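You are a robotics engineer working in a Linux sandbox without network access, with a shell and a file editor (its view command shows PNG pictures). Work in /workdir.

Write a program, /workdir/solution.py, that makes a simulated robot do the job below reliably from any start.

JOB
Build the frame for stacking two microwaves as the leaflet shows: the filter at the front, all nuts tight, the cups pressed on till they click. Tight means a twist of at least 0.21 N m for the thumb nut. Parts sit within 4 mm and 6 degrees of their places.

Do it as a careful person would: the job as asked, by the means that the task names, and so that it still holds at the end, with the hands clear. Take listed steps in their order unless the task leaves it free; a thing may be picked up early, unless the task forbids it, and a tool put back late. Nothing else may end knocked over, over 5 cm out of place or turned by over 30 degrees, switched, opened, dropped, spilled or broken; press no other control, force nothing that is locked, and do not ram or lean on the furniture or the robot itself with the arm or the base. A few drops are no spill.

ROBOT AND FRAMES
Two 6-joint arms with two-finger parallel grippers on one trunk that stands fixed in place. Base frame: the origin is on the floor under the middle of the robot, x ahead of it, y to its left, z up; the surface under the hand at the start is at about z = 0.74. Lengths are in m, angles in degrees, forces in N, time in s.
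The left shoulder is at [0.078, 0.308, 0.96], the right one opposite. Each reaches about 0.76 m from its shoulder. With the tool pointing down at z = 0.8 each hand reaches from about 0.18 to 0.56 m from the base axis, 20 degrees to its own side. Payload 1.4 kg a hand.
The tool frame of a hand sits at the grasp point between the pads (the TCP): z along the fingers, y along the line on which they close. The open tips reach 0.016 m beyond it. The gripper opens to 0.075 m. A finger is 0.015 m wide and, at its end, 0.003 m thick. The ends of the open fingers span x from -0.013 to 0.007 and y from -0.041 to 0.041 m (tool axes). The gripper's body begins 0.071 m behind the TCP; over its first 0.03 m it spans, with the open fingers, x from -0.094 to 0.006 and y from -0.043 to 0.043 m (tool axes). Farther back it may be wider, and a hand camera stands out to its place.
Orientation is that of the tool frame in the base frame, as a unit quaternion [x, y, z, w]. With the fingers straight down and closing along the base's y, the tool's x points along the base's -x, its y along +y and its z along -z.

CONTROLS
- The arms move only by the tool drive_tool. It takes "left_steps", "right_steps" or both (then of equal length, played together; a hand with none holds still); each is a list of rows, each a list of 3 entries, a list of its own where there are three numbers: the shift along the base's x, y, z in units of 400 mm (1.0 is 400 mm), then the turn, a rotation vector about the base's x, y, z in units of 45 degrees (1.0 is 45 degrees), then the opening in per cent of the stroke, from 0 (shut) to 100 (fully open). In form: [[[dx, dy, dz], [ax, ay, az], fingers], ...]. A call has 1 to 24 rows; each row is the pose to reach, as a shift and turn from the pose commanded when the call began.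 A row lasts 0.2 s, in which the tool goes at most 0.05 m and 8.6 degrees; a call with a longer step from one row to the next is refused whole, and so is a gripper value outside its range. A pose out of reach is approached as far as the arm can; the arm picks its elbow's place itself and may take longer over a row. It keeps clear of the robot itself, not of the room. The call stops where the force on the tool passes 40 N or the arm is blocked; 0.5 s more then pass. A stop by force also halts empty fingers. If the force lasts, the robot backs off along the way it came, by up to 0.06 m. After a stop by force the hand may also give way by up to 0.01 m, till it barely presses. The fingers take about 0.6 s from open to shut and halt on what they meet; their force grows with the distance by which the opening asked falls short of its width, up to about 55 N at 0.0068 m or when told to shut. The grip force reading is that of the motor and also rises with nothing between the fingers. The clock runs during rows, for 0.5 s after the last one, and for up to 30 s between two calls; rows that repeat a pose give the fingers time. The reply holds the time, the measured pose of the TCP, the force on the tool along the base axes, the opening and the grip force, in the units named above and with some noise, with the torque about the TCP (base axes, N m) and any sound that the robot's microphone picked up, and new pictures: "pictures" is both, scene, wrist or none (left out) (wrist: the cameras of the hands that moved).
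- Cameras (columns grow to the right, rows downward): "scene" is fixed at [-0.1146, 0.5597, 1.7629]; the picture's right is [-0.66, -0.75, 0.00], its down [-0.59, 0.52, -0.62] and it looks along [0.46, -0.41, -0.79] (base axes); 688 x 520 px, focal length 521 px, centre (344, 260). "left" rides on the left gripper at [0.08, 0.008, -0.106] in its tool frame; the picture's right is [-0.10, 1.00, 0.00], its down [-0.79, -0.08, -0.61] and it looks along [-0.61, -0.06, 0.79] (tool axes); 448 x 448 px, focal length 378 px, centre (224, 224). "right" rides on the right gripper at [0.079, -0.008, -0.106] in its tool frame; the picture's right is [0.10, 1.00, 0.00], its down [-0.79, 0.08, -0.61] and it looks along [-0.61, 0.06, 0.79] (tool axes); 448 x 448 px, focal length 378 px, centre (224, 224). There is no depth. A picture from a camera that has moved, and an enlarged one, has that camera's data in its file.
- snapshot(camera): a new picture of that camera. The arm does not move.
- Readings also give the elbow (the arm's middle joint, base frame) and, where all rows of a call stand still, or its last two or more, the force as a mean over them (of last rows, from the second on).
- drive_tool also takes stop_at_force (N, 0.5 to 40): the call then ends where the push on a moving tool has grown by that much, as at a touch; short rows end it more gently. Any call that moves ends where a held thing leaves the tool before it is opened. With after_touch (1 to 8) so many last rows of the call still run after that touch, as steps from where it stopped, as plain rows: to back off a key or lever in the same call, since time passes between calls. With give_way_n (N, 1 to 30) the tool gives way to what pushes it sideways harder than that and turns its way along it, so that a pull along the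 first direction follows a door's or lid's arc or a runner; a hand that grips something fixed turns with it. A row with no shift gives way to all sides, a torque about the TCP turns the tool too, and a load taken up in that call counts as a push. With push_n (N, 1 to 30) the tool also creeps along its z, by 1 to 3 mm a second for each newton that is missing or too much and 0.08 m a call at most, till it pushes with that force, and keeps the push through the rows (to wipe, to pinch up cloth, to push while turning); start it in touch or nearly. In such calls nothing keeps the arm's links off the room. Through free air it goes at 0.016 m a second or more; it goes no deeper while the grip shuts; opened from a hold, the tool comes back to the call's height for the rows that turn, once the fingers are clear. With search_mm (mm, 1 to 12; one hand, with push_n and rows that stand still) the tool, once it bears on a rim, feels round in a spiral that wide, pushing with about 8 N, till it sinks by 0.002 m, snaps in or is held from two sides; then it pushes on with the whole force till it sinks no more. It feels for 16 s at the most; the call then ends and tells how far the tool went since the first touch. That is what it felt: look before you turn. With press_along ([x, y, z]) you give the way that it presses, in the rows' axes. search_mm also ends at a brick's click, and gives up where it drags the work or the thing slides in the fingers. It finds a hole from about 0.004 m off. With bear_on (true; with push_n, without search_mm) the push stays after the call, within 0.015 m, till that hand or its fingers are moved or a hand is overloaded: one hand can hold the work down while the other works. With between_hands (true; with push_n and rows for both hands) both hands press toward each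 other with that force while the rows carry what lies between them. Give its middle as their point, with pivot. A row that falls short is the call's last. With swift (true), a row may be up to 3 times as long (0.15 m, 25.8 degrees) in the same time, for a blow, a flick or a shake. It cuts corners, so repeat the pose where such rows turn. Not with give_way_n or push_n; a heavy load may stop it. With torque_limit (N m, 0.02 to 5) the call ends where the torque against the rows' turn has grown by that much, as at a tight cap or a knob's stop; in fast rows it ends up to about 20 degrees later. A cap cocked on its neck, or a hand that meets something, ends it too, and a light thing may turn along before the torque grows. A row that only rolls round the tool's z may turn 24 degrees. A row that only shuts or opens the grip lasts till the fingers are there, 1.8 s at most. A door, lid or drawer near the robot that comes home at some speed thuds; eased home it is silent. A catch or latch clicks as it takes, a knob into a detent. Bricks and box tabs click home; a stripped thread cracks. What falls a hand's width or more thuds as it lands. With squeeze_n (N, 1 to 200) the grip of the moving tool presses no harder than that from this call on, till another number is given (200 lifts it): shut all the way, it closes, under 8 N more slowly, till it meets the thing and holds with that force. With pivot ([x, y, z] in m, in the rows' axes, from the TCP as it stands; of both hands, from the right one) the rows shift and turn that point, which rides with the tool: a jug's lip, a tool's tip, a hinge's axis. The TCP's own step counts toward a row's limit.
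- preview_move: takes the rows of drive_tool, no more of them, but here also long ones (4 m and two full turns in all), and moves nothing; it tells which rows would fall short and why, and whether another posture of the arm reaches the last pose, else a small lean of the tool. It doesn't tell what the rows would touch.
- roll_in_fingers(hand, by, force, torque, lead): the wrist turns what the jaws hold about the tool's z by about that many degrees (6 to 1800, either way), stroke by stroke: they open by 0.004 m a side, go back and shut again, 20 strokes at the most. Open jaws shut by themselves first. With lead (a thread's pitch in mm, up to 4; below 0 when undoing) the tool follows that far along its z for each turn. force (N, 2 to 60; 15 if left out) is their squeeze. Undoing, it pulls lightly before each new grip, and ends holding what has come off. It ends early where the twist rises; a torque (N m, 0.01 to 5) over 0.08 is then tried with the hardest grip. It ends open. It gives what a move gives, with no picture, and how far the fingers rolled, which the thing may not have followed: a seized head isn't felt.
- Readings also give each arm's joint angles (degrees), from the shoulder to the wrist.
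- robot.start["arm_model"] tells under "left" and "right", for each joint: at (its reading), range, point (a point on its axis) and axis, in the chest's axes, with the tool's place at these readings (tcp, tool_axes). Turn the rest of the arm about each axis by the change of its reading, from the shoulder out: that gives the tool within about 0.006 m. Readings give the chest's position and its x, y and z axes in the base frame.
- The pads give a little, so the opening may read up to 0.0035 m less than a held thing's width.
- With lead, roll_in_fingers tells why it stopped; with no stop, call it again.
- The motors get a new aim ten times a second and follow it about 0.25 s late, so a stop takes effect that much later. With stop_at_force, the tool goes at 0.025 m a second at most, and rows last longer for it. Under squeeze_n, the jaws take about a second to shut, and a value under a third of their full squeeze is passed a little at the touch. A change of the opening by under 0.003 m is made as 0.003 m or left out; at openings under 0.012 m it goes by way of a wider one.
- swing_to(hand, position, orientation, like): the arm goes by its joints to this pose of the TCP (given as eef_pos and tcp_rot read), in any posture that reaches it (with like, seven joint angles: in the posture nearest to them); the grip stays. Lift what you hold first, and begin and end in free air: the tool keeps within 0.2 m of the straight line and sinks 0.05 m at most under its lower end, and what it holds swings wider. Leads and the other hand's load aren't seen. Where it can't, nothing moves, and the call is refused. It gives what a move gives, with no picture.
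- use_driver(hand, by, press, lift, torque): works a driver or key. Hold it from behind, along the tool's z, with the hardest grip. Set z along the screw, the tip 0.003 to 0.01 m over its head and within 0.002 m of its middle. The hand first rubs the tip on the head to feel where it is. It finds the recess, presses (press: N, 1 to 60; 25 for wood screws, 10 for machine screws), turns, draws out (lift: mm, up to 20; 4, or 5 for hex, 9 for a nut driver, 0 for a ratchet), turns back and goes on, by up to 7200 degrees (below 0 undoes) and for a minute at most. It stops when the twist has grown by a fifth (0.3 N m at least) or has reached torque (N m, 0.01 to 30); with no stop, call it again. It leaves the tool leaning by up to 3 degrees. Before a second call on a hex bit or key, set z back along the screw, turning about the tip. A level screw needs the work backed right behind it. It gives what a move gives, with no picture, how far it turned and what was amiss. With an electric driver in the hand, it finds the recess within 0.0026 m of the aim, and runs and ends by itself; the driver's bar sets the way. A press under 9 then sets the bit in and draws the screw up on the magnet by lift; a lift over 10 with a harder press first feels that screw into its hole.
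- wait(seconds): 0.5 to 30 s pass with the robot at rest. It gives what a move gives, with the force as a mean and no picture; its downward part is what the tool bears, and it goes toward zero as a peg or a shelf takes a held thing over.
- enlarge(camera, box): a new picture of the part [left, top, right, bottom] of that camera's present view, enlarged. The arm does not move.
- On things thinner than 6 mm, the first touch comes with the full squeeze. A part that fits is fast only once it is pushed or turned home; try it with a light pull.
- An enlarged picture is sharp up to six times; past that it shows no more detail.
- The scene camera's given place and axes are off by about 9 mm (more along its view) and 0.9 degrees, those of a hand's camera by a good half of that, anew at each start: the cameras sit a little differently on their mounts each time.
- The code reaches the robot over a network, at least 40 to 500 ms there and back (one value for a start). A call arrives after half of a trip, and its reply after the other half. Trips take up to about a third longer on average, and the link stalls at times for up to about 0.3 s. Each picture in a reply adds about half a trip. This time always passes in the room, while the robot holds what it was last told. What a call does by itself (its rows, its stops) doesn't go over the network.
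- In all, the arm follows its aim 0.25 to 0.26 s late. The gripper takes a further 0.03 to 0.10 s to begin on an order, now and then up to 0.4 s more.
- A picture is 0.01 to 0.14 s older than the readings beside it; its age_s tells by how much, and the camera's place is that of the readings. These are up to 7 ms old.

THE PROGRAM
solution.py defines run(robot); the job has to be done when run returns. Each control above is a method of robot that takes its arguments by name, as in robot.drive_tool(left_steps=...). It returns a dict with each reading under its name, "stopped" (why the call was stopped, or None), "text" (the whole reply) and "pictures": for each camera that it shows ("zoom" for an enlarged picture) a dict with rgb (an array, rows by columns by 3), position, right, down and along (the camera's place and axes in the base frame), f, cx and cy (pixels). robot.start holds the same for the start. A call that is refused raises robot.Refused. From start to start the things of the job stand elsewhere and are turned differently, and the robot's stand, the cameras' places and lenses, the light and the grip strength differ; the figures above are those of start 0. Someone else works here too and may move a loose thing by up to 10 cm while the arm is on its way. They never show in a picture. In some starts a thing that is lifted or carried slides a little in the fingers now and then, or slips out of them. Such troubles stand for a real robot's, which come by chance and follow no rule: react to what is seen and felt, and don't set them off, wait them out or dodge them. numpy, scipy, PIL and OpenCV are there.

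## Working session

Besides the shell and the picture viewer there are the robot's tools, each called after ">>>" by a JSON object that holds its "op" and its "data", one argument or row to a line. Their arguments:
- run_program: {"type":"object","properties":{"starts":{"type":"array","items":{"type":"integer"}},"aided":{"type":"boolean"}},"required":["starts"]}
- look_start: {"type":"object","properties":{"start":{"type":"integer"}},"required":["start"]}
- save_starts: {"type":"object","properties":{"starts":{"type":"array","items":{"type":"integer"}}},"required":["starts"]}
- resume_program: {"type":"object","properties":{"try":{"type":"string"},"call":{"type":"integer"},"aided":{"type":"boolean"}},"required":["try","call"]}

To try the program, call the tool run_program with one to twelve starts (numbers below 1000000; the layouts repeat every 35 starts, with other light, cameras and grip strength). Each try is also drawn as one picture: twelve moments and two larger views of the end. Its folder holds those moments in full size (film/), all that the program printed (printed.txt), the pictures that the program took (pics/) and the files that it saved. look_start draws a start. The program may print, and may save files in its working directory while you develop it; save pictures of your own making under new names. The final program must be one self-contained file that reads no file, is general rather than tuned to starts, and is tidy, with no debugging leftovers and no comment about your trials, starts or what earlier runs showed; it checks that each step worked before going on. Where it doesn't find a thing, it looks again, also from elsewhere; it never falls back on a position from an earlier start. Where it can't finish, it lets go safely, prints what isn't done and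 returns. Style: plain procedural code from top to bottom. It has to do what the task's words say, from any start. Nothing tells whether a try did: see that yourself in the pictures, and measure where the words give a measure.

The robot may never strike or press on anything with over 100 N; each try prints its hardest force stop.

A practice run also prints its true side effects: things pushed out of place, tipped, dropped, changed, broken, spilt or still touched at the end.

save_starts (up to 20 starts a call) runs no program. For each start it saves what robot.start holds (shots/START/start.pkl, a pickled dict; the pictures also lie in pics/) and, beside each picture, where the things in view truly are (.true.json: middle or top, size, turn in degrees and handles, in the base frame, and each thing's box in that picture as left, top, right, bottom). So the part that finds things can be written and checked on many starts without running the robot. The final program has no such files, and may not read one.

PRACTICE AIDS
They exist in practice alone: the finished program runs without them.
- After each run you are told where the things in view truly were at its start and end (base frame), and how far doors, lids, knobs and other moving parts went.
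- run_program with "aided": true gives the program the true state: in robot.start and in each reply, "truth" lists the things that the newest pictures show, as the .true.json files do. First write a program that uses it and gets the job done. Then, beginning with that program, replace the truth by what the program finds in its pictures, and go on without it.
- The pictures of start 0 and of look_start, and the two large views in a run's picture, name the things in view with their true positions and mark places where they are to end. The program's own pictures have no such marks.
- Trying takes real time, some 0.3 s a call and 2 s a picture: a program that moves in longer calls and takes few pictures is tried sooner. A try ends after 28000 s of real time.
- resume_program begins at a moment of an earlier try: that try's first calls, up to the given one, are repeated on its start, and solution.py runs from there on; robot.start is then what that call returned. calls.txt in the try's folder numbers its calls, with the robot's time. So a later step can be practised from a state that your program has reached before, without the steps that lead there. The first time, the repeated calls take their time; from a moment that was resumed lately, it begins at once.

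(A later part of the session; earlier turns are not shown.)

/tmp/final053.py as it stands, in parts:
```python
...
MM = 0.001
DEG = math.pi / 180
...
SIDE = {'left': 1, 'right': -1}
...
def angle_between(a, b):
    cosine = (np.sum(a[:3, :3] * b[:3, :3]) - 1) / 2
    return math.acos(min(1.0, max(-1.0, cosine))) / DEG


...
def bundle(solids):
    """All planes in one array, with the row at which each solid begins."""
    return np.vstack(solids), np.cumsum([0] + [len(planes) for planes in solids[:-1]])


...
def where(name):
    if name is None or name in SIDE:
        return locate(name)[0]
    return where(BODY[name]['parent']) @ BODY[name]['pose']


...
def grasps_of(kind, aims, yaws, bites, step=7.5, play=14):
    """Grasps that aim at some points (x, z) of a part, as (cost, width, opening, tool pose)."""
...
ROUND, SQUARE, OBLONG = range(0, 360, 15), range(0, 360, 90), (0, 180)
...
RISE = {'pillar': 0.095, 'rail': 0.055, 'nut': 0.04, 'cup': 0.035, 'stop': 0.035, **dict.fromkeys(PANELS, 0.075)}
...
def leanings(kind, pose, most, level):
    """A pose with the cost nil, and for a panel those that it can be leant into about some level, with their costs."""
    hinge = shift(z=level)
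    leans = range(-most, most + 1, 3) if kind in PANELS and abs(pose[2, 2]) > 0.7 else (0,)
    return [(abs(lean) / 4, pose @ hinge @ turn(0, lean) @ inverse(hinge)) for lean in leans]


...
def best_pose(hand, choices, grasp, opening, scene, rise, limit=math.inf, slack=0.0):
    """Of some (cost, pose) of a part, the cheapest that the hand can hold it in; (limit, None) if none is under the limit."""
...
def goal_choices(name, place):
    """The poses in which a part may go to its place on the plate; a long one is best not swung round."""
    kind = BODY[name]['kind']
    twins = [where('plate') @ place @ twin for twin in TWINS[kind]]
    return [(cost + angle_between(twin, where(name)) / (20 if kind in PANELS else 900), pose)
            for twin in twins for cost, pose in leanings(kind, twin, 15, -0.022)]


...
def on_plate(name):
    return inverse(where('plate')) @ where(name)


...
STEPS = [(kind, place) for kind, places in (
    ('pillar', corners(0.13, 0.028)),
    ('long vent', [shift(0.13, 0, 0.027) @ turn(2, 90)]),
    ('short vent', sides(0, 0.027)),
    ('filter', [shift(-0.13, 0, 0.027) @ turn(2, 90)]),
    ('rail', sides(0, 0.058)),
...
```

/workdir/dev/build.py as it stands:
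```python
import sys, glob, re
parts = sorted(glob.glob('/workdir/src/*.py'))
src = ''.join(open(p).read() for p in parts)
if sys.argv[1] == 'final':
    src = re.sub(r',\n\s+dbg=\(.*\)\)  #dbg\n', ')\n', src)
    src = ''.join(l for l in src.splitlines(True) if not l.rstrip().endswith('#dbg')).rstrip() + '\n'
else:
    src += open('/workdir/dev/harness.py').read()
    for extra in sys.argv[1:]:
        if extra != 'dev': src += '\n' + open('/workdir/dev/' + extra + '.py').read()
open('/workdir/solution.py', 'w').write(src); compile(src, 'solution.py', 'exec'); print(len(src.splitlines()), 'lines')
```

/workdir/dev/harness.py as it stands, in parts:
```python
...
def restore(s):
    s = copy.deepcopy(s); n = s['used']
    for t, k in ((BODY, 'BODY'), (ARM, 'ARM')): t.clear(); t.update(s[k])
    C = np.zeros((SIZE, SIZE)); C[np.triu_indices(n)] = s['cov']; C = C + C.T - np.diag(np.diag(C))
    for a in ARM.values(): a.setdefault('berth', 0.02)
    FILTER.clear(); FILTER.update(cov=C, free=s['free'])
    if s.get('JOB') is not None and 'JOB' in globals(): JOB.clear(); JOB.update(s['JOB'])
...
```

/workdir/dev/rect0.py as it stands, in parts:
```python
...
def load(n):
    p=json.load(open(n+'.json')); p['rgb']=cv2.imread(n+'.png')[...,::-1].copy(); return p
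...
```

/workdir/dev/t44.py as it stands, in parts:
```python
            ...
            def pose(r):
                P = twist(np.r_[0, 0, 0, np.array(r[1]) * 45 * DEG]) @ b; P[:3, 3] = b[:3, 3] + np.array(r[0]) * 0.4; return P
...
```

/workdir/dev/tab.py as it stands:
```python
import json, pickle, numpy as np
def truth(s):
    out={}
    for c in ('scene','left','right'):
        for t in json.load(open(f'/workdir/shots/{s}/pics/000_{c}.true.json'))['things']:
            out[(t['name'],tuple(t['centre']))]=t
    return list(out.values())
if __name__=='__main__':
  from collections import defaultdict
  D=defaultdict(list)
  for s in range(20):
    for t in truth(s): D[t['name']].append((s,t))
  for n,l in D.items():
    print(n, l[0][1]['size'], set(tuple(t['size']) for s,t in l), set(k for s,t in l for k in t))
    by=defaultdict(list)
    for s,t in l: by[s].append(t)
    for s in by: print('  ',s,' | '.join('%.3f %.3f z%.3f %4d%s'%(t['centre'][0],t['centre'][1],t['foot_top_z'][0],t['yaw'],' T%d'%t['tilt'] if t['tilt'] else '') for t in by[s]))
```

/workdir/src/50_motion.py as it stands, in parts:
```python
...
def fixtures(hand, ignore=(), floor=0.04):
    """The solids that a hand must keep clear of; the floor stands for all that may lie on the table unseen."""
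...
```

```bash
cd /workdir; cat src/70_grasps*; cat dev/t63.py
```

```text
# ---------------------------------------------------------------- choosing grasps

def grasps_of(kind, aims, yaws, bites, step=7.5, play=14):
    """Grasps that aim at some points (x, z) of a part, as (cost, width, opening, tool pose)."""
    form, grasps = SHAPE[kind], []
    for x, z in aims:
        for yaw, tilt, _ in block(yaws, np.arange(-180, 180, step), (0,)):
            aim = shift(x * MM, 0, z * MM) @ pointing(yaw, tilt)
            planes = placed(form['solids'][0], inverse(aim))
            entry = min(offset / normal for normal, offset in planes[:, 2:] if normal < -1e-6)
            width = np.ptp(moved(inverse(aim), form['corners'])[:, 1])
            cost = abs(x) / 60 + (0 if kind in ('nut', 'cup') else abs((yaw + 45) % 90 - 45) / 5)
            for rank, bite in enumerate(bites):
                forward = bite * MM - entry - FINGERTIP
                if ((PALM + (0, 0, forward)) @ planes[:, :3].T + planes[:, 3]).max(axis=1).min() > 4 * MM:
                    grasps.append((cost + 0.1 * rank ** 2, width, width + play * MM, aim @ shift(z=forward)))
    return grasps


FINGERTIP = 0.016
# Points of the gripper's body and camera that a long part may run into.
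PALM = np.vstack([block(range(-94, 7, 20), (0,), (-71,)), block((70, 101), (0,), (-106,))]) * MM
ROUND, SQUARE, OBLONG = range(0, 360, 15), range(0, 360, 90), (0, 180)
# For each kind: the usual grasps, then those kept for parts that are hard to get at.
GRASPS = {
    'pillar': [grasps_of('pillar', [(0, 0)], ROUND, (30, 22, 15, 10)),
               grasps_of('pillar', [(0, 9), (0, 16)], ROUND, (22, 15, 10), 4)],
    'nut': [grasps_of('nut', [(0, 2)], ROUND, (12, 9, 7)), grasps_of('nut', [(0, 4)], ROUND, (16, 12, 8), 4, 10)],
    'cup': [grasps_of('cup', [(0, 0)], ROUND, (14, 12, 10)), grasps_of('cup', [(0, 4)], ROUND, (22, 16, 11), 4, 10)],
    'stop': [grasps_of('stop', [(0, 13)], ROUND, (20, 15, 11, 8)),
             grasps_of('stop', [(0, 2), (0, 16), (0, 19)], ROUND, (15, 11, 8), 4)],
    'rail': [grasps_of('rail', [(13, 0)], OBLONG, (17, 12, 9))],
    **{kind: [grasps_of(kind, [(0, 14)], OBLONG, (22, 17), play=27)] for kind in PANELS},
}
GRASPS['filter'].append(grasps_of('filter', [(x, 14) for x in range(-160, 161, 40)], OBLONG, (13,), play=15))
SQUEEZE = {'pillar': 30, 'nut': 20, 'cup': 4, 'stop': 25, 'rail': 55, **dict.fromkeys(PANELS, 55)}
# The turns that leave a part as it is.
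TWINS = {kind: [turn(2, yaw) for yaw in yaws] for kind, yaws in dict(
    pillar=SQUARE, nut=ROUND, cup=ROUND, stop=OBLONG, rail=(0,), **dict.fromkeys(PANELS, OBLONG)).items()}
TWINS['pillar'] += [twin @ turn(0, 180) for twin in TWINS['pillar']]
# How high a part is lifted over its place before it goes down.
RISE = {'pillar': 0.095, 'rail': 0.055, 'nut': 0.04, 'cup': 0.035, 'stop': 0.035, **dict.fromkeys(PANELS, 0.075)}
FAILED_GRASPS = []  # tool poses in which a small part could not be taken


def failures_at(tool, alike=0.0):
    """How many grasps have failed near a tool pose, of those whose fingers closed along a line at least so alike."""
    return sum(np.linalg.norm((tool - other)[:3, 3]) < 0.03 and abs(tool[:3, 1] @ other[:3, 1]) >= alike for other in FAILED_GRASPS)


def standoff(tool):
    """The pose from which a grasp is looked at and approached."""
    return shift(z=0.02) @ tool @ shift(z=-0.045)


def leanings(kind, pose, most, level):
    """A pose with the cost nil, and for a panel those that it can be leant into about some level, with their costs."""
    hinge = shift(z=level)
    leans = range(-most, most + 1, 3) if kind in PANELS and abs(pose[2, 2]) > 0.7 else (0,)
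    return [(abs(lean) / 4, pose @ hinge @ turn(0, lean) @ inverse(hinge)) for lean in leans]


def effort(hand, tool, rise, slack=0.0):
    """How awkward it is for an arm to hold this pose and to rise from it."""
    steepness = math.acos(min(1.0, max(-1.0, -tool[2, 2]))) / DEG
    room = joint_room(hand, solve(hand, tool)) + 3 * slack if steepness < 75 else 0
    if room > 3.5:
        room = min(room, joint_room(hand, solve(hand, shift(z=rise) @ tool)) + 3 * slack)
    return (steepness / 40) ** 2 + (6 / room) ** 2 if room > 3.5 else math.inf


def best_pose(hand, choices, grasp, opening, scene, rise, limit=math.inf, slack=0.0):
    """Of some (cost, pose) of a part, the cheapest that the hand can hold it in; (limit, None) if none is under the limit."""
    best, balls = (limit, None), tool_balls(opening) - (0, 0, 0, 2 * MM * slack)
    rated = [(cost + effort(hand, pose @ grasp, rise, slack), pose) for cost, pose in choices if cost < limit]
    for cost, pose in sorted(rated, key=lambda entry: entry[0]):
        if cost >= best[0] - 0.05:
            break
        room = math.inf
        for tool in (pose @ grasp, shift(z=rise) @ pose @ grasp, standoff(pose @ grasp)):
            if room > MM:
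                q = solve(hand, tool)
                room = min(room, clearance(hand, q, scene, balls)) if joint_room(hand, q) > 0 else 0
        if room > MM and cost + (2.5 * MM / room) ** 2 < best[0]:
            best = cost + (2.5 * MM / room) ** 2, pose
    return best


def hands_for(place):
    return [hand for hand in SIDE if SIDE[hand] * place[1, 3] > -0.1]


def goal_choices(name, place):
    """The poses in which a part may go to its place on the plate; a long one is best not swung round."""
    kind = BODY[name]['kind']
    twins = [where('plate') @ place @ twin for twin in TWINS[kind]]
    return [(cost + angle_between(twin, where(name)) / (20 if kind in PANELS else 900), pose)
            for twin in twins for cost, pose in leanings(kind, twin, 15, -0.022)]


def dead_ends(name, place, poses):
    """Which of some poses of a part leave no square grasp in which it can go to its place."""
    kind, hand = BODY[name]['kind'], hands_for(place)[0]
    scene, goals = bundle(fixtures(hand, [name], 0.0)), goal_choices(name, place)
    grasps = [(grasp, opening) for cost, width, opening, grasp in GRASPS[kind][0]
              if cost < 1 and best_pose(hand, goals, grasp, width + 0.008, scene, RISE[kind])[1] is not None]
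    return [all(best_pose(hand, [(0, pose)], grasp, opening, scene, 0.05, 7)[1] is None for grasp, opening in grasps)
            for pose in poses]


def relay_choices(name, place):
    """Poses in which a small part may be put down on the plate to be taken anew, the more like its place the better."""
    kind, side = BODY[name]['kind'], np.sign(place[1, 3])
    choices = []
    for number, rest in enumerate(RESTS[kind][:{'stop': 3, 'cup': 1}.get(kind, 2)]):
        for yaw in range(0, 360, 30):
            for twin in TWINS[kind][:2] if not number or kind == 'stop' else TWINS[kind][::1 + (kind == 'nut')]:
                turned = turn(2, yaw) @ rest @ twin
                if number:
                    cost = 6 + (-abs(turned[0, 2]) if kind == 'pillar' else turned[0, 2] - 0.5 * side * turned[1, 2])
                else:
                    cost = min(angle_between(turned, other) for other in TWINS[kind]) / 45
                choices += [(cost + more, where('plate') @ shift(x, side * y, 3 * MM) @ turned)
                            for more, x, y in ((0, 0.03, 0.08), (0.5, 0.0, -0.08), (0.3, -0.02, 0.13))]
    others = [where(other) for other in things() if other not in (name, 'plate')]
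    choices = [(cost, pose) for cost, pose in choices if all(np.linalg.norm((other - pose)[:2, 3]) > 0.06 for other in others)]
    if kind != 'stop':
        return choices
    costs, poses = zip(*choices)
    return list(zip(costs + dead_ends(name, place, poses) * RANDOM.uniform(4, 8, len(poses)), poses))


def choose_grasp(name, hands, ends, coming=()):
    """The hand, its pose, the part's pose and width in it and the opening, for the best grasp that also serves one of the ends."""
    kind, pose = BODY[name]['kind'], where(name)
    floor = np.clip(moved(pose, SHAPE[kind]['corners'])[:, 2].min() - TABLE, 0, 0.008)
    starts, best = leanings(kind, pose, 48, 0.014), (math.inf, None)
    for tier, hand in [(tier, hand) for tier in range(len(GRASPS[kind])) for hand in hands]:
        if tier and best[0] < 8:
            break
        scene = bundle(fixtures(hand, [name], floor) + list(coming))
        grasps = [(tier + cost + 2.5 * failures_at(pose @ grasp, 0.75) + angle_between(pose @ grasp, where(hand)) / 300,
                   width, opening, grasp) for cost, width, opening, grasp in GRASPS[kind][tier] if (pose @ grasp)[2, 2] < -0.2]
        least = [cost + min(more + effort(hand, start @ grasp, 0.05) for more, start in starts) for cost, *_, grasp in grasps]
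        for index in np.argsort(least):
            cost, width, opening, grasp = grasps[index]
            if least[index] >= best[0]:
                break
            first, start = best_pose(hand, starts, grasp, opening, scene, 0.05, best[0] - cost)
            if start is not None:
                last, end = best_pose(hand, ends, grasp, width + 0.008, scene, RISE[kind], best[0] - cost - first)
                if end is not None:
                    best = cost + first + last, (hand, start @ grasp, inverse(grasp), width, opening)
    dbg_log('grasp', name, len(ends), '%.1f' % best[0], best[1] and (best[1][0], 'steep %.0f' % (math.acos(-best[1][1][2, 2]) / DEG), round(best[1][3] / MM), 'lean %.0f' % angle_between(best[1][1] @ best[1][2], pose), (best[1][2][:3, 3] / MM).round(), solve(best[1][0], best[1][1]).round()))  #dbg
    return best[1]


import sys, time
exec(open('/workdir/dev/lib.py').read())
restore(pickle.load(open(_g.glob('/workdir/runs/053_start20/ck/0260*')[0], 'rb'))['state'])
name='long vent 1'; kind,place=STEPS[4]; pose=where(name); hand='left'
print((on_plate(name)[:3,3]/MM).round())
scene = bundle(fixtures(hand, [name], 0.008)); starts=leanings(kind,pose,48,0.014); ends=goal_choices(name,place)
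rows=[]
for cost,width,opening,grasp in GRASPS[kind][0]:
    if (pose@grasp)[2,2]>-0.2: continue
    a,s=best_pose(hand,starts,grasp,opening,scene,0.05)
    b,e=best_pose(hand,ends,grasp,width+0.008,scene,RISE[kind])
    b2,e2=best_pose(hand,ends,grasp,width+0.008,scene,RISE[kind],slack=1.0)
    if s is not None or e2 is not None: print('tilt in part %.0f'%(math.atan2(grasp[0,2],-grasp[2,2])/DEG), grasp[1,1].round(), (grasp[:3,3]/MM).round(), '%.1f %.1f %.1f'%(a,b,b2), s is not None and round(angle_between(s,pose)), e2 is not None and (solve(hand,e2@grasp).round(), round(math.acos(abs(e2[2,2]))/DEG)))
```

```bash
cd /workdir; grep -n "WEIGHT\|def weight_of" -A3 src/*.py | head -40; grep -n "USABLE_LOW =\|^LOW\|^HIGH" src/*.py; cat > dev/t64.py <<'EOF'
import sys, time
exec(open('/workdir/dev/lib.py').read())
restore(pickle.load(open(_g.glob('/workdir/runs/053_start20/ck/0260*')[0], 'rb'))['state'])
name='long vent 1'; kind,place=STEPS[4]; pose=where(name)
print((on_plate(name)[:3,3]/MM).round(), pose[:3,:3].round(2), where('plate')[:3,:3].round(2))
for hand in SIDE:
  scene = bundle(fixtures(hand, [name], 0.008)); starts=leanings(kind,pose,48,0.014); ends=goal_choices(name,place)
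  for x in (0,-40,40,-80,80,-120,120):
    res=[]
    for cost,width,opening,grasp in grasps_of(kind, [(x, 14)], OBLONG, (22, 17), play=27):
        if (pose@grasp)[2,2]>-0.2: continue
        a,s=best_pose(hand,starts,grasp,opening,scene,0.05)
        b,e=best_pose(hand,ends,grasp,width+0.008,scene,RISE[kind])
        res.append((a+b,a,b,math.atan2(grasp[0,2],-grasp[2,2])/DEG, s is not None and round(angle_between(s,pose)), e is not None and round(math.acos(abs(e[2,2]))/DEG)))
    print(hand,x,'best',np.round(min(res),1),'pick %.1f goal %.1f'%(min(r[1] for r in res),min(r[2] for r in res)))
EOF
python3 dev/build.py dev; time python3 dev/t64.py
```

```text
src/30_filter.py:35:def weight_of(hand):
src/30_filter.py-36-    held = ARM[hand]['held']
src/30_filter.py-37-    return held and (SHAPE[BODY[held]['kind']]['mass'], BODY[held]['pose'][:3, 3])
src/30_filter.py-38-
src/10_geometry.py:102:LOW = np.array([-148.0, -88, 19, -88, 2, -118])
src/10_geometry.py:103:HIGH = np.array([173.0, 118, 175, 88, 178, 118])
src/10_geometry.py:104:USABLE_LOW = LOW + (0, 0, 16, 0, 0, 0)  # the elbow does not really straighten as far as it reads
2805 lines
[224. 119.  30.] [[-0. -1.  0.]
 [ 1. -0.  0.]
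 [ 0.  0.  1.]] [[ 1.   -0.05 -0.  ]
 [ 0.05  1.    0.  ]
 [ 0.   -0.    1.  ]]
left 0 best [  inf  12.4   inf -30.   42.    0. ] pick 12.4 goal inf
left -40 best [  inf  13.5   inf -37.5  45.    0. ] pick 13.5 goal inf
left 40 best [  inf  11.5   inf -30.   39.    0. ] pick 11.5 goal inf
left -80 best [  inf  15.    inf -37.5  48.    0. ] pick 15.0 goal 14.4
left 80 best [ 20.7  14.4   6.2 -22.5  39.   15. ] pick 11.3 goal 5.7
left -120 best [ inf  inf 13.6 52.5  0.   9. ] pick inf goal 13.6
left 120 best [ 16.2  11.1   5.1 -37.5  36.   15. ] pick 10.5 goal 4.8
right 0 best [  inf   inf   inf -37.5   0.    0. ] pick inf goal inf
right -40 best [ inf  inf  6.4 30.   0.  15. ] pick inf goal 6.4
right 40 best [  inf   inf  15.2 -30.    0.   15. ] pick inf goal 15.2
right -80 best [20.9 15.   5.9 22.5 48.  15. ] pick 14.1 goal 5.9
right 80 best [  inf   inf  14.7 -22.5   0.   15. ] pick inf goal 14.7
right -120 best [18.4 12.8  5.6 37.5 42.  15. ] pick 12.8 goal 5.5
right 120 best [  inf   inf  14.3 -30.    0.   15. ] pick inf goal 14.3
real	0m4.588s
user	0m4.144s
sys	0m0.213s
```

```bash
cd /workdir; cat src/80_handling*
```

```text
# ---------------------------------------------------------------- picking up and putting down

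STILL = spread(0.1, 0.1, 0.1, 0.1, 0.1, 0.1)
NUDGES = [STILL, spread(3, 3, 3, 3, 1, 1)]


def follow_plate(view):
    """Notices when the arm, or the plate with all that is on it, is not quite where it is expected."""
    hand, best = BODY[view['camera']]['parent'], (-math.inf,)
    suspects = [(cost, 90, hand, np.diag(WANDER * times) ** 2) for cost, times in ((0.0, 0), (0.04, 5), (0.1, 10))]
    for cost, enough, name, push in suspects + [(0.25, 300, 'plate', spread(12, 12, 0.5, 0.05, 0.05, 2.5))]:
        if best[0] > 0.94 - cost:
            break
        loosen(name, push)
        fit = match(view, 'plate', riders=built())
        loosen(name, -push)
        if not fit:
            break
        score = fit['support'] - 0.004 * fit['surprise'] ** 2 - cost * max(1, enough / fit['count'])
        if score > best[0] and (not cost or fit['support'] > 0.75):
            best = score, name, push, fit
    if len(best) > 1 and best[2].any():
        _, name, push, fit = best
        dbg_log('FOLLOW %s %.1f' % (name, math.sqrt(push[0, 0]) / MM), '%.2f n %d sur %.1f' % (fit['support'], fit['count'], fit['surprise']), fmt(untwist(inverse(inverse(where(view['camera'])) @ where('plate')) @ fit['pose'])))  #dbg
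        loosen(name, push)
        blur = np.linalg.inv(np.eye(6) + fit['information'] @ spread(0.4, 0.4, 0.4, 0.1, 0.1, 0.1))
        fuse('plate', view['camera'], fit['pose'], blur @ fit['information'], blur @ fit['pull'])


def register(view):
    """Ties a picture to the plate and to what is built on it."""
    follow_plate(view)
    sight(view, 'plate', support=0.75)
    for name in built():
        sight(view, name, support=0.75)


def nearest(kind, point, reach=math.inf):
    """The loose part of a kind that is nearest to a point, those on the same side first; or None."""
    distances = {name: np.linalg.norm((where(name)[:3, 3] - point) * (1, 2, 0)) for name in loose(kind)}
    return min((name for name in distances if distances[name] < reach), key=distances.get, default=None)


def inspect(view, name):
    """Fits a loose part anew from a close view; gives the name that it then has."""
    kind, pose = BODY[name]['kind'], where(name)
    if kind not in COLOUR or pose[2, 3] > TABLE + 0.045:
        register(view)
        if track(view, name, NUDGES) is False:
            raise lost(name, 'is not where it was')
        return name
    share, seen = colour_share(view, name, pose)
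    if seen < 0.75 and (share > 0.6 or seen < 0.1):
        register(view)
        sight(view, name)
        return name
    forget(name)
    register(view)
    review(view, [kind])
    name = nearest(kind, pose[:3, 3], 0.06)
    if not name:
        name = new_name(kind)
        put_body(name, kind, None, pose, spread(3, 3, 2, 2, 2, 4))
        if share < 0.5 or not sight(view, name, support=0.7):
            raise lost(name, 'is not where it was')
    review(view, [other for other in COLOUR if other != kind])
    return name


def look_near(robot, point, distance, more_yaw, name=None):
    """A picture of a point by the hand on its side, or None."""
    hand = 'left' if point[1] > 0 else 'right'
    park(robot, OTHER[hand])
    return look_from_shoulder(robot, hand, point, distance, name, more_yaw)


def ends_of(name):
    """The points of a long part that go into or over something, in the room."""
    return moved(where(name), np.array(FIT[BODY[name]['kind']][0]) * MM * (1, 1, 0))


def look_over(robot, name):
    """Measures both ends of a loose long part, from aslant; True if it is there."""
    pose, found = where(name), []
    lengthwise = BODY[name]['kind'] in PANELS and abs(pose[0, 0]) > 0.7
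    for point, s in zip(ends_of(name), (1, -1)):
        view = look_near(robot, point * 0.7 + pose[:3, 3] * 0.3, 0.3, 55 * s * lengthwise, name)
        if view:
            register(view)
            found.append(track(view, name, NUDGES))
    return any(found) and False not in found


def move(robot, hand, tool):
    """Goes to a tool pose through free air, with the other hand out of the way if need be."""
    q = solve(hand, tool)
    if q is None or not go(robot, hand, q):
        park(robot, OTHER[hand])
        if q is None or not go(robot, hand, q):
            raise Setback('the %s hand finds no way' % hand)


def withdraw(robot, hand, height):
    """Lifts the tool straight up as far as it can, up to a height."""
    for share in (1, 0.85, 0.7, 0.5, 0.3):
        goal = shift(z=height * share) @ where(hand)
        if joint_room(hand, solve(hand, goal)) > -1:
            return glide(robot, hand, goal, 0.012)


def in_tool_axes(inside, cov):
    """A held part's covariance in its own axes from one in the tool's axes, about the point between the fingertips."""
    carry = adjoint(inverse(inside) @ shift(z=0.008))
    return carry @ cov @ carry.T


def preferred_grasp(name, hand, hands, ends):
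    """The best grasp by one hand if that is among the hands and has any, else by the others."""
    choice = hand in hands and choose_grasp(name, [hand], ends)
    return choice or choose_grasp(name, [other for other in hands if other != hand], ends)


def aim_at(robot, name, place, hands, relay):
    """Brings a hand before a part, and looks at it till the choice of a grasp holds; gives its name and that choice."""
    kind, hand = BODY[name]['kind'], None
    for attempt in range(6):
        choice = not relay and preferred_grasp(name, hand, hands, goal_choices(name, place))
        if not choice and kind in COLOUR:
            choice = preferred_grasp(name, hand, SIDE, relay_choices(name, place))
        if choice:
            hand, before = choice[0], standoff(choice[1])
            off = max(np.abs(miss(hand, before, (0, 0, 0))).max() / 0.01, angle_between(where(hand), before) / 6)
            if attempt and off < 1 + attempt:
                return name, choice
            park(robot, OTHER[hand])
            want_opening(hand, choice[4])
            move(robot, hand, before)
            name = inspect(snapshot(robot, hand), name)
        elif attempt < 2:
            view = look_near(robot, where(name)[:3, 3], 0.22, 40 - 80 * attempt, name)
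            name = inspect(view, name) if view else name
        else:
            break
    raise lost(name, 'is out of reach')


def draw_out(robot, hand):
    """Takes a leaning panel out so that its stand stays behind: righted if the arm can do that, else drawn the way it leans."""
    panel = where(ARM[hand]['held'])
    lean, foot = panel[:3, 2] * (1, 1, 0), moved(panel, (0, 0, -0.024))
    scene, balls = bundle(fixtures(hand, floor=0.0)), tool_balls(ARM[hand]['opening'], load_of(hand))
    ways = [(away, height, 1) for away, height, _ in block((0, 0.03, 0.06), (0.035, 0.055), (0,))]
    for away, height, righting in ways + [(0.11 * share, 0.035, 0.35 * share) for share in (1, 0.8, 0.6, 0.4, 0.2, 0)]:
        goal = about(foot, height * UP + away * lean, righting * np.cross(lean, UP)) @ where(hand)
        postures = [solve(hand, between(where(hand), goal, share)) for share in (0.5, 1)]
        if all(joint_room(hand, q) > 0 and clearance(hand, q, scene, balls) > room for q, room in zip(postures, (0, 4 * MM))):
            break
    dbg_log('draw out', away, height, righting, lean)  #dbg
    glide(robot, hand, goal, 0.006)


def pull_clear(robot, hand):
    """Draws a rail out from under the robot's base, if its end reaches there."""
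    under = 0.175 - moved(where(ARM[hand]['held']), SHAPE['rail']['corners'])[:, 0].min()
    if under > 0:
        glide(robot, hand, shift(z=0.01) @ where(hand), 0.004)
        glide(robot, hand, shift(x=under) @ where(hand), 0.006)


def give_up_grasp(robot, hand, name, tool, opening):
    """Opens the hand and draws back from a grasp that has gone wrong; the setback to raise."""
    if BODY[name]['kind'] in COLOUR:
        FAILED_GRASPS.append(tool)
    setback = lost(name, 'is not held properly')
    set_grip(robot, hand, opening, 1)
    glide(robot, hand, standoff(tool), 0.01)
    return setback


def pick(robot, name, place, hands, relay=False):
    """Takes up a part with a grasp that serves its place, or else a relay; gives the hand that holds it."""
    name, (hand, tool, inside, width, opening) = aim_at(robot, name, place, hands, relay)
    kind, arm = BODY[name]['kind'], ARM[hand]
    want_opening(hand, opening)
    glide(robot, hand, between(tool, standoff(tool), 0.8), 0.01)
    glide(robot, hand, shift(z=0.002) @ tool @ shift(z=-0.015), 0.008, 0)
    glide(robot, hand, tool, 0.006)
    hover(robot, hand, tool, [(0, 0, FINGERTIP)], 1.7 * MM, 2, shift(*-RETREAT * tool[:3, 2]))
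    if np.abs(miss(hand, tool, (0, 0, FINGERTIP))).max() > 7 * MM:
        arm['margin'] += 1.5 * MM * (not arm['synced'])
        glide(robot, hand, standoff(tool), 0.01)
        raise Setback('the fingers do not get round a %s' % kind)
    set_grip(robot, hand, 0, 2, squeeze_n=SQUEEZE[kind])
    dbg_log('closed', name, '%.1f of %.1f' % (ARM[hand]['opening'] / MM, width / MM), ARM[hand]['squeeze'], fmt(untwist(inverse(tool) @ where(hand))))  #dbg
    wary = kind in COLOUR and failures_at(tool) < 2
    cocked = wary and kind == 'nut' and arm['opening'] > 29.8 * MM
    if cocked or not max(0.72 * width - 1.5 * MM, 1.2 * MM) < arm['opening'] < width + 5 * MM:
        raise give_up_grasp(robot, hand, name, tool, opening)
    inside = twist(untwist(inverse(where(hand)) @ tool) * (1, 0, 1, 0, 1, 0)) @ inside
    unsure = spread(1.5, 1, 1.2, 3, 3, 5) if kind in COLOUR else spread(3, 0.5, 3, 1, 2, 0.5)
    put_body(name, kind, hand, inside, in_tool_axes(inside, unsure))
    arm.update(held=name, taken=where(hand), planned=inside)
    if kind in PANELS:
        draw_out(robot, hand)
    elif kind == 'rail':
        pull_clear(robot, hand)
    withdraw(robot, hand, RISE[kind] - 0.035 if kind in PANELS else max(0.06, RISE[kind]))
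    dbg_log('lifted', (ARM[hand]['read'] - ARM[hand]['command'])[:3, 3] / MM, miss(hand, shift(z=max(0.06, RISE[kind])) @ tool, (0, 0, 0)) / MM, ARM[hand]['force'])  #dbg
    if wary and arm['force'][2] < -4.3:  # something heavier, such as the board under it, is pinched with it
        glide(robot, hand, tool, 0.006)
        raise give_up_grasp(robot, hand, name, tool, opening)
    measure_held(robot, hand)
    return hand


def edge_on(view, name, fit):
    """What is left of a panel's fit when it is seen from above: only the plane through the eye and its top edge."""
    top, along = np.array([0, 0, 0.024]), np.array([1.0, 0, 0])
    ray = (inverse(fit['pose'])[:3, 3] - top) * (0, 1, 1)
    across = np.cross(along, ray)
    free = np.array([[*along, 0, 0, 0], [*ray, 0, 0, 0], [*np.cross(top, along), *along], [*np.cross(top, across), *across]])
    blur = np.linalg.inv(np.eye(6) + fit['information'] @ free.T @ free * 10)
    return dict(fit, information=blur @ fit['information'], pull=blur @ fit['pull'], surprise=0.0)


def overhang(view, name, pose):
    """How far the filter's dark face lies along it from a pose in the camera's frame; nil unless that is plain to see."""
    slides, xs = np.arange(-100, 101) * 2 * MM, np.arange(-207, 208) * 2 * MM
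    near = math.copysign(1.5 * MM, inverse(pose)[1, 3])
    lines = [block(xs, (y,), (z,)) for y, z in ((-near, 0.024), (near, -0.024), (near, 0.017), (near, -0.012))]
    seen = [in_picture(view, moved(pose, line)) & in_sight(view, moved(where(view['camera']) @ pose, line), name) for line in lines]
    tones = sample(view['tones'], np.array([project(view, moved(pose, line)) for line in lines[2:]]))[..., 0].min(axis=0)
    within, votes = seen[2] & (np.abs(xs) < 0.215), 0
    if within.sum() < 10:
        return 0.0
    dark = tones < 1.5 * np.percentile(tones[within], 40) + 15
    for line, shown in zip(lines[:2], seen):
        gaps, strength = nearest_edges(view, *edge_geometry(view, pose, line, np.eye(3)[0])[:2], 3)
        votes = votes + 0.5 * shown * (strength > 2) * (np.abs(gaps) < 1.5)
    scores = np.convolve(np.where(dark, votes ** 2, -1.0 * seen[2] * seen[3]), np.ones(215), 'valid') - 120 * np.abs(slides)
    return slides[np.argmax(scores)] if scores.max() > scores[100] + 8 else 0.0


def track(view, name, shifts, support=0.5, may_slide=True):
    """Measures a body that may have shifted by one of some covariances, the least first; as sight does otherwise."""
    body, fits = BODY[name], []
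    own_view = view['camera'].split()[0] == body['parent']
    for rank, cov in enumerate(shifts):
        loosen(name, cov)
        fit = match(view, name)
        loosen(name, -cov)
        if fit and body['kind'] in PANELS and own_view:
            fit = edge_on(view, name, fit)
        if fit and fit['surprise'] < 5:
            fits.append((fit['support'] - 0.002 * fit['surprise'] ** 2 - 0.05 * rank, rank, fit))
        if not fit or fits and max(fits)[0] > 0.9 - 0.05 * rank:
            break
    if not fits:
        dbg_sight(view, name, fit, False)  #dbg
        return fit and False
    _, rank, fit = max(fits)
    dbg_sight(view, name, dict(fit, note='rank %d' % rank), fit['support'] > support)  #dbg
    if may_slide and body['kind'] == 'filter' and body['parent'] != 'plate' and not own_view and fit['support'] > 0.4:
        slide = overhang(view, name, fit['pose'])
        if slide:
            dbg_log('SLIDE', slide)  #dbg
            body['pose'] = body['pose'] @ shift((inverse(where(name)) @ where(view['camera']) @ fit['pose'])[0, 3] + slide)
            loosen(name, spread(4, 1, 1, 0, 0, 0))
            return track(view, name, shifts, support, False)
    if fit['support'] > support:
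        loosen(name, shifts[rank])
        fuse(name, view['camera'], fit['pose'], fit['information'], fit['pull'])
    return bool(fit['support'] > support)


def measure_held(robot, hand, view=None):
    """Makes sure that the hand still has its part, and measures it in a picture, by default the hand's own."""
    name = ARM[hand]['held']
    kind = BODY[name]['kind']
    view = view or snapshot(robot, hand)
    if ARM[hand]['opening'] < 1.2 * MM:
        raise lost(name, 'slipped out of the fingers')
    register(view)
    scale = np.array([1, 0.3, 1, 1, 3, 1] if kind in COLOUR else [1, 0.1, 1, 0.2, 0.7, 0.05])
    shifts = [in_tool_axes(BODY[name]['pose'], spread(*scale * mm)) for mm in (0.2, 2, 6)]
    if track(view, name, shifts, 0.3 if kind == 'cup' else 0.5) is False and kind in COLOUR:
        raise Setback('the %s in the hand cannot be made out' % kind)


def release(robot, hand, parent):
    """Lets go of a part that is borne by something else, and draws back; gives its name."""
    arm = ARM[hand]
    name = arm['held']
    attach(name, parent)
    arm['held'] = None
    relax(robot, hand)
    set_grip(robot, hand, arm['opening'] + 0.012, 1)
    loosen(name, spread(1.5, 1.5, 3, 2, 2, 3) if BODY[name]['kind'] in COLOUR else spread(1.5, 1, 5, 2, 0.7, 0.3))
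    withdraw(robot, hand, 0.06)
    return name


def reachable_end(hand, choices):
    """Of some (cost, pose) for the held part, the best one, in the plate's frame; or None."""
    name = ARM[hand]['held']
    scene = bundle(fixtures(hand, floor=0.0))
    end = best_pose(hand, choices, inverse(BODY[name]['pose']), ARM[hand]['opening'] + 0.006, scene,
                    RISE[BODY[name]['kind']], slack=1.0)[1]
    return None if end is None else inverse(where('plate')) @ end


def tool_for(hand, end, height):
    """The tool pose that holds the part at a height over an end given in the plate's frame."""
    return shift(z=height) @ where('plate') @ end @ inverse(BODY[ARM[hand]['held']]['pose'])


def set_down(robot, hand, place):
    """Puts the held part on a free spot of the plate if it is small and there is one, else back where it was taken."""
    name = ARM[hand]['held']
    kind = BODY[name]['kind']
    end = reachable_end(hand, relay_choices(name, place)) if kind in COLOUR else None
    if end is None:
        end = inverse(where('plate')) @ ARM[hand]['taken'] @ BODY[name]['pose']
    move(robot, hand, tool_for(hand, end, RISE[kind]))
    register(snapshot(robot, hand))
    glide(robot, hand, tool_for(hand, end, 0.015), 0.008)
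    hover(robot, hand, tool_for(hand, end, 0.012), [(0, 0, 0)], (3 if kind in COLOUR else 1) * MM, 3)
    sink(robot, hand, 0.013 + miss(hand, tool_for(hand, end, 0.008), (0, 0, 0))[2])
    name = release(robot, hand, None)
    inspect(snapshot(robot, hand), name)
```

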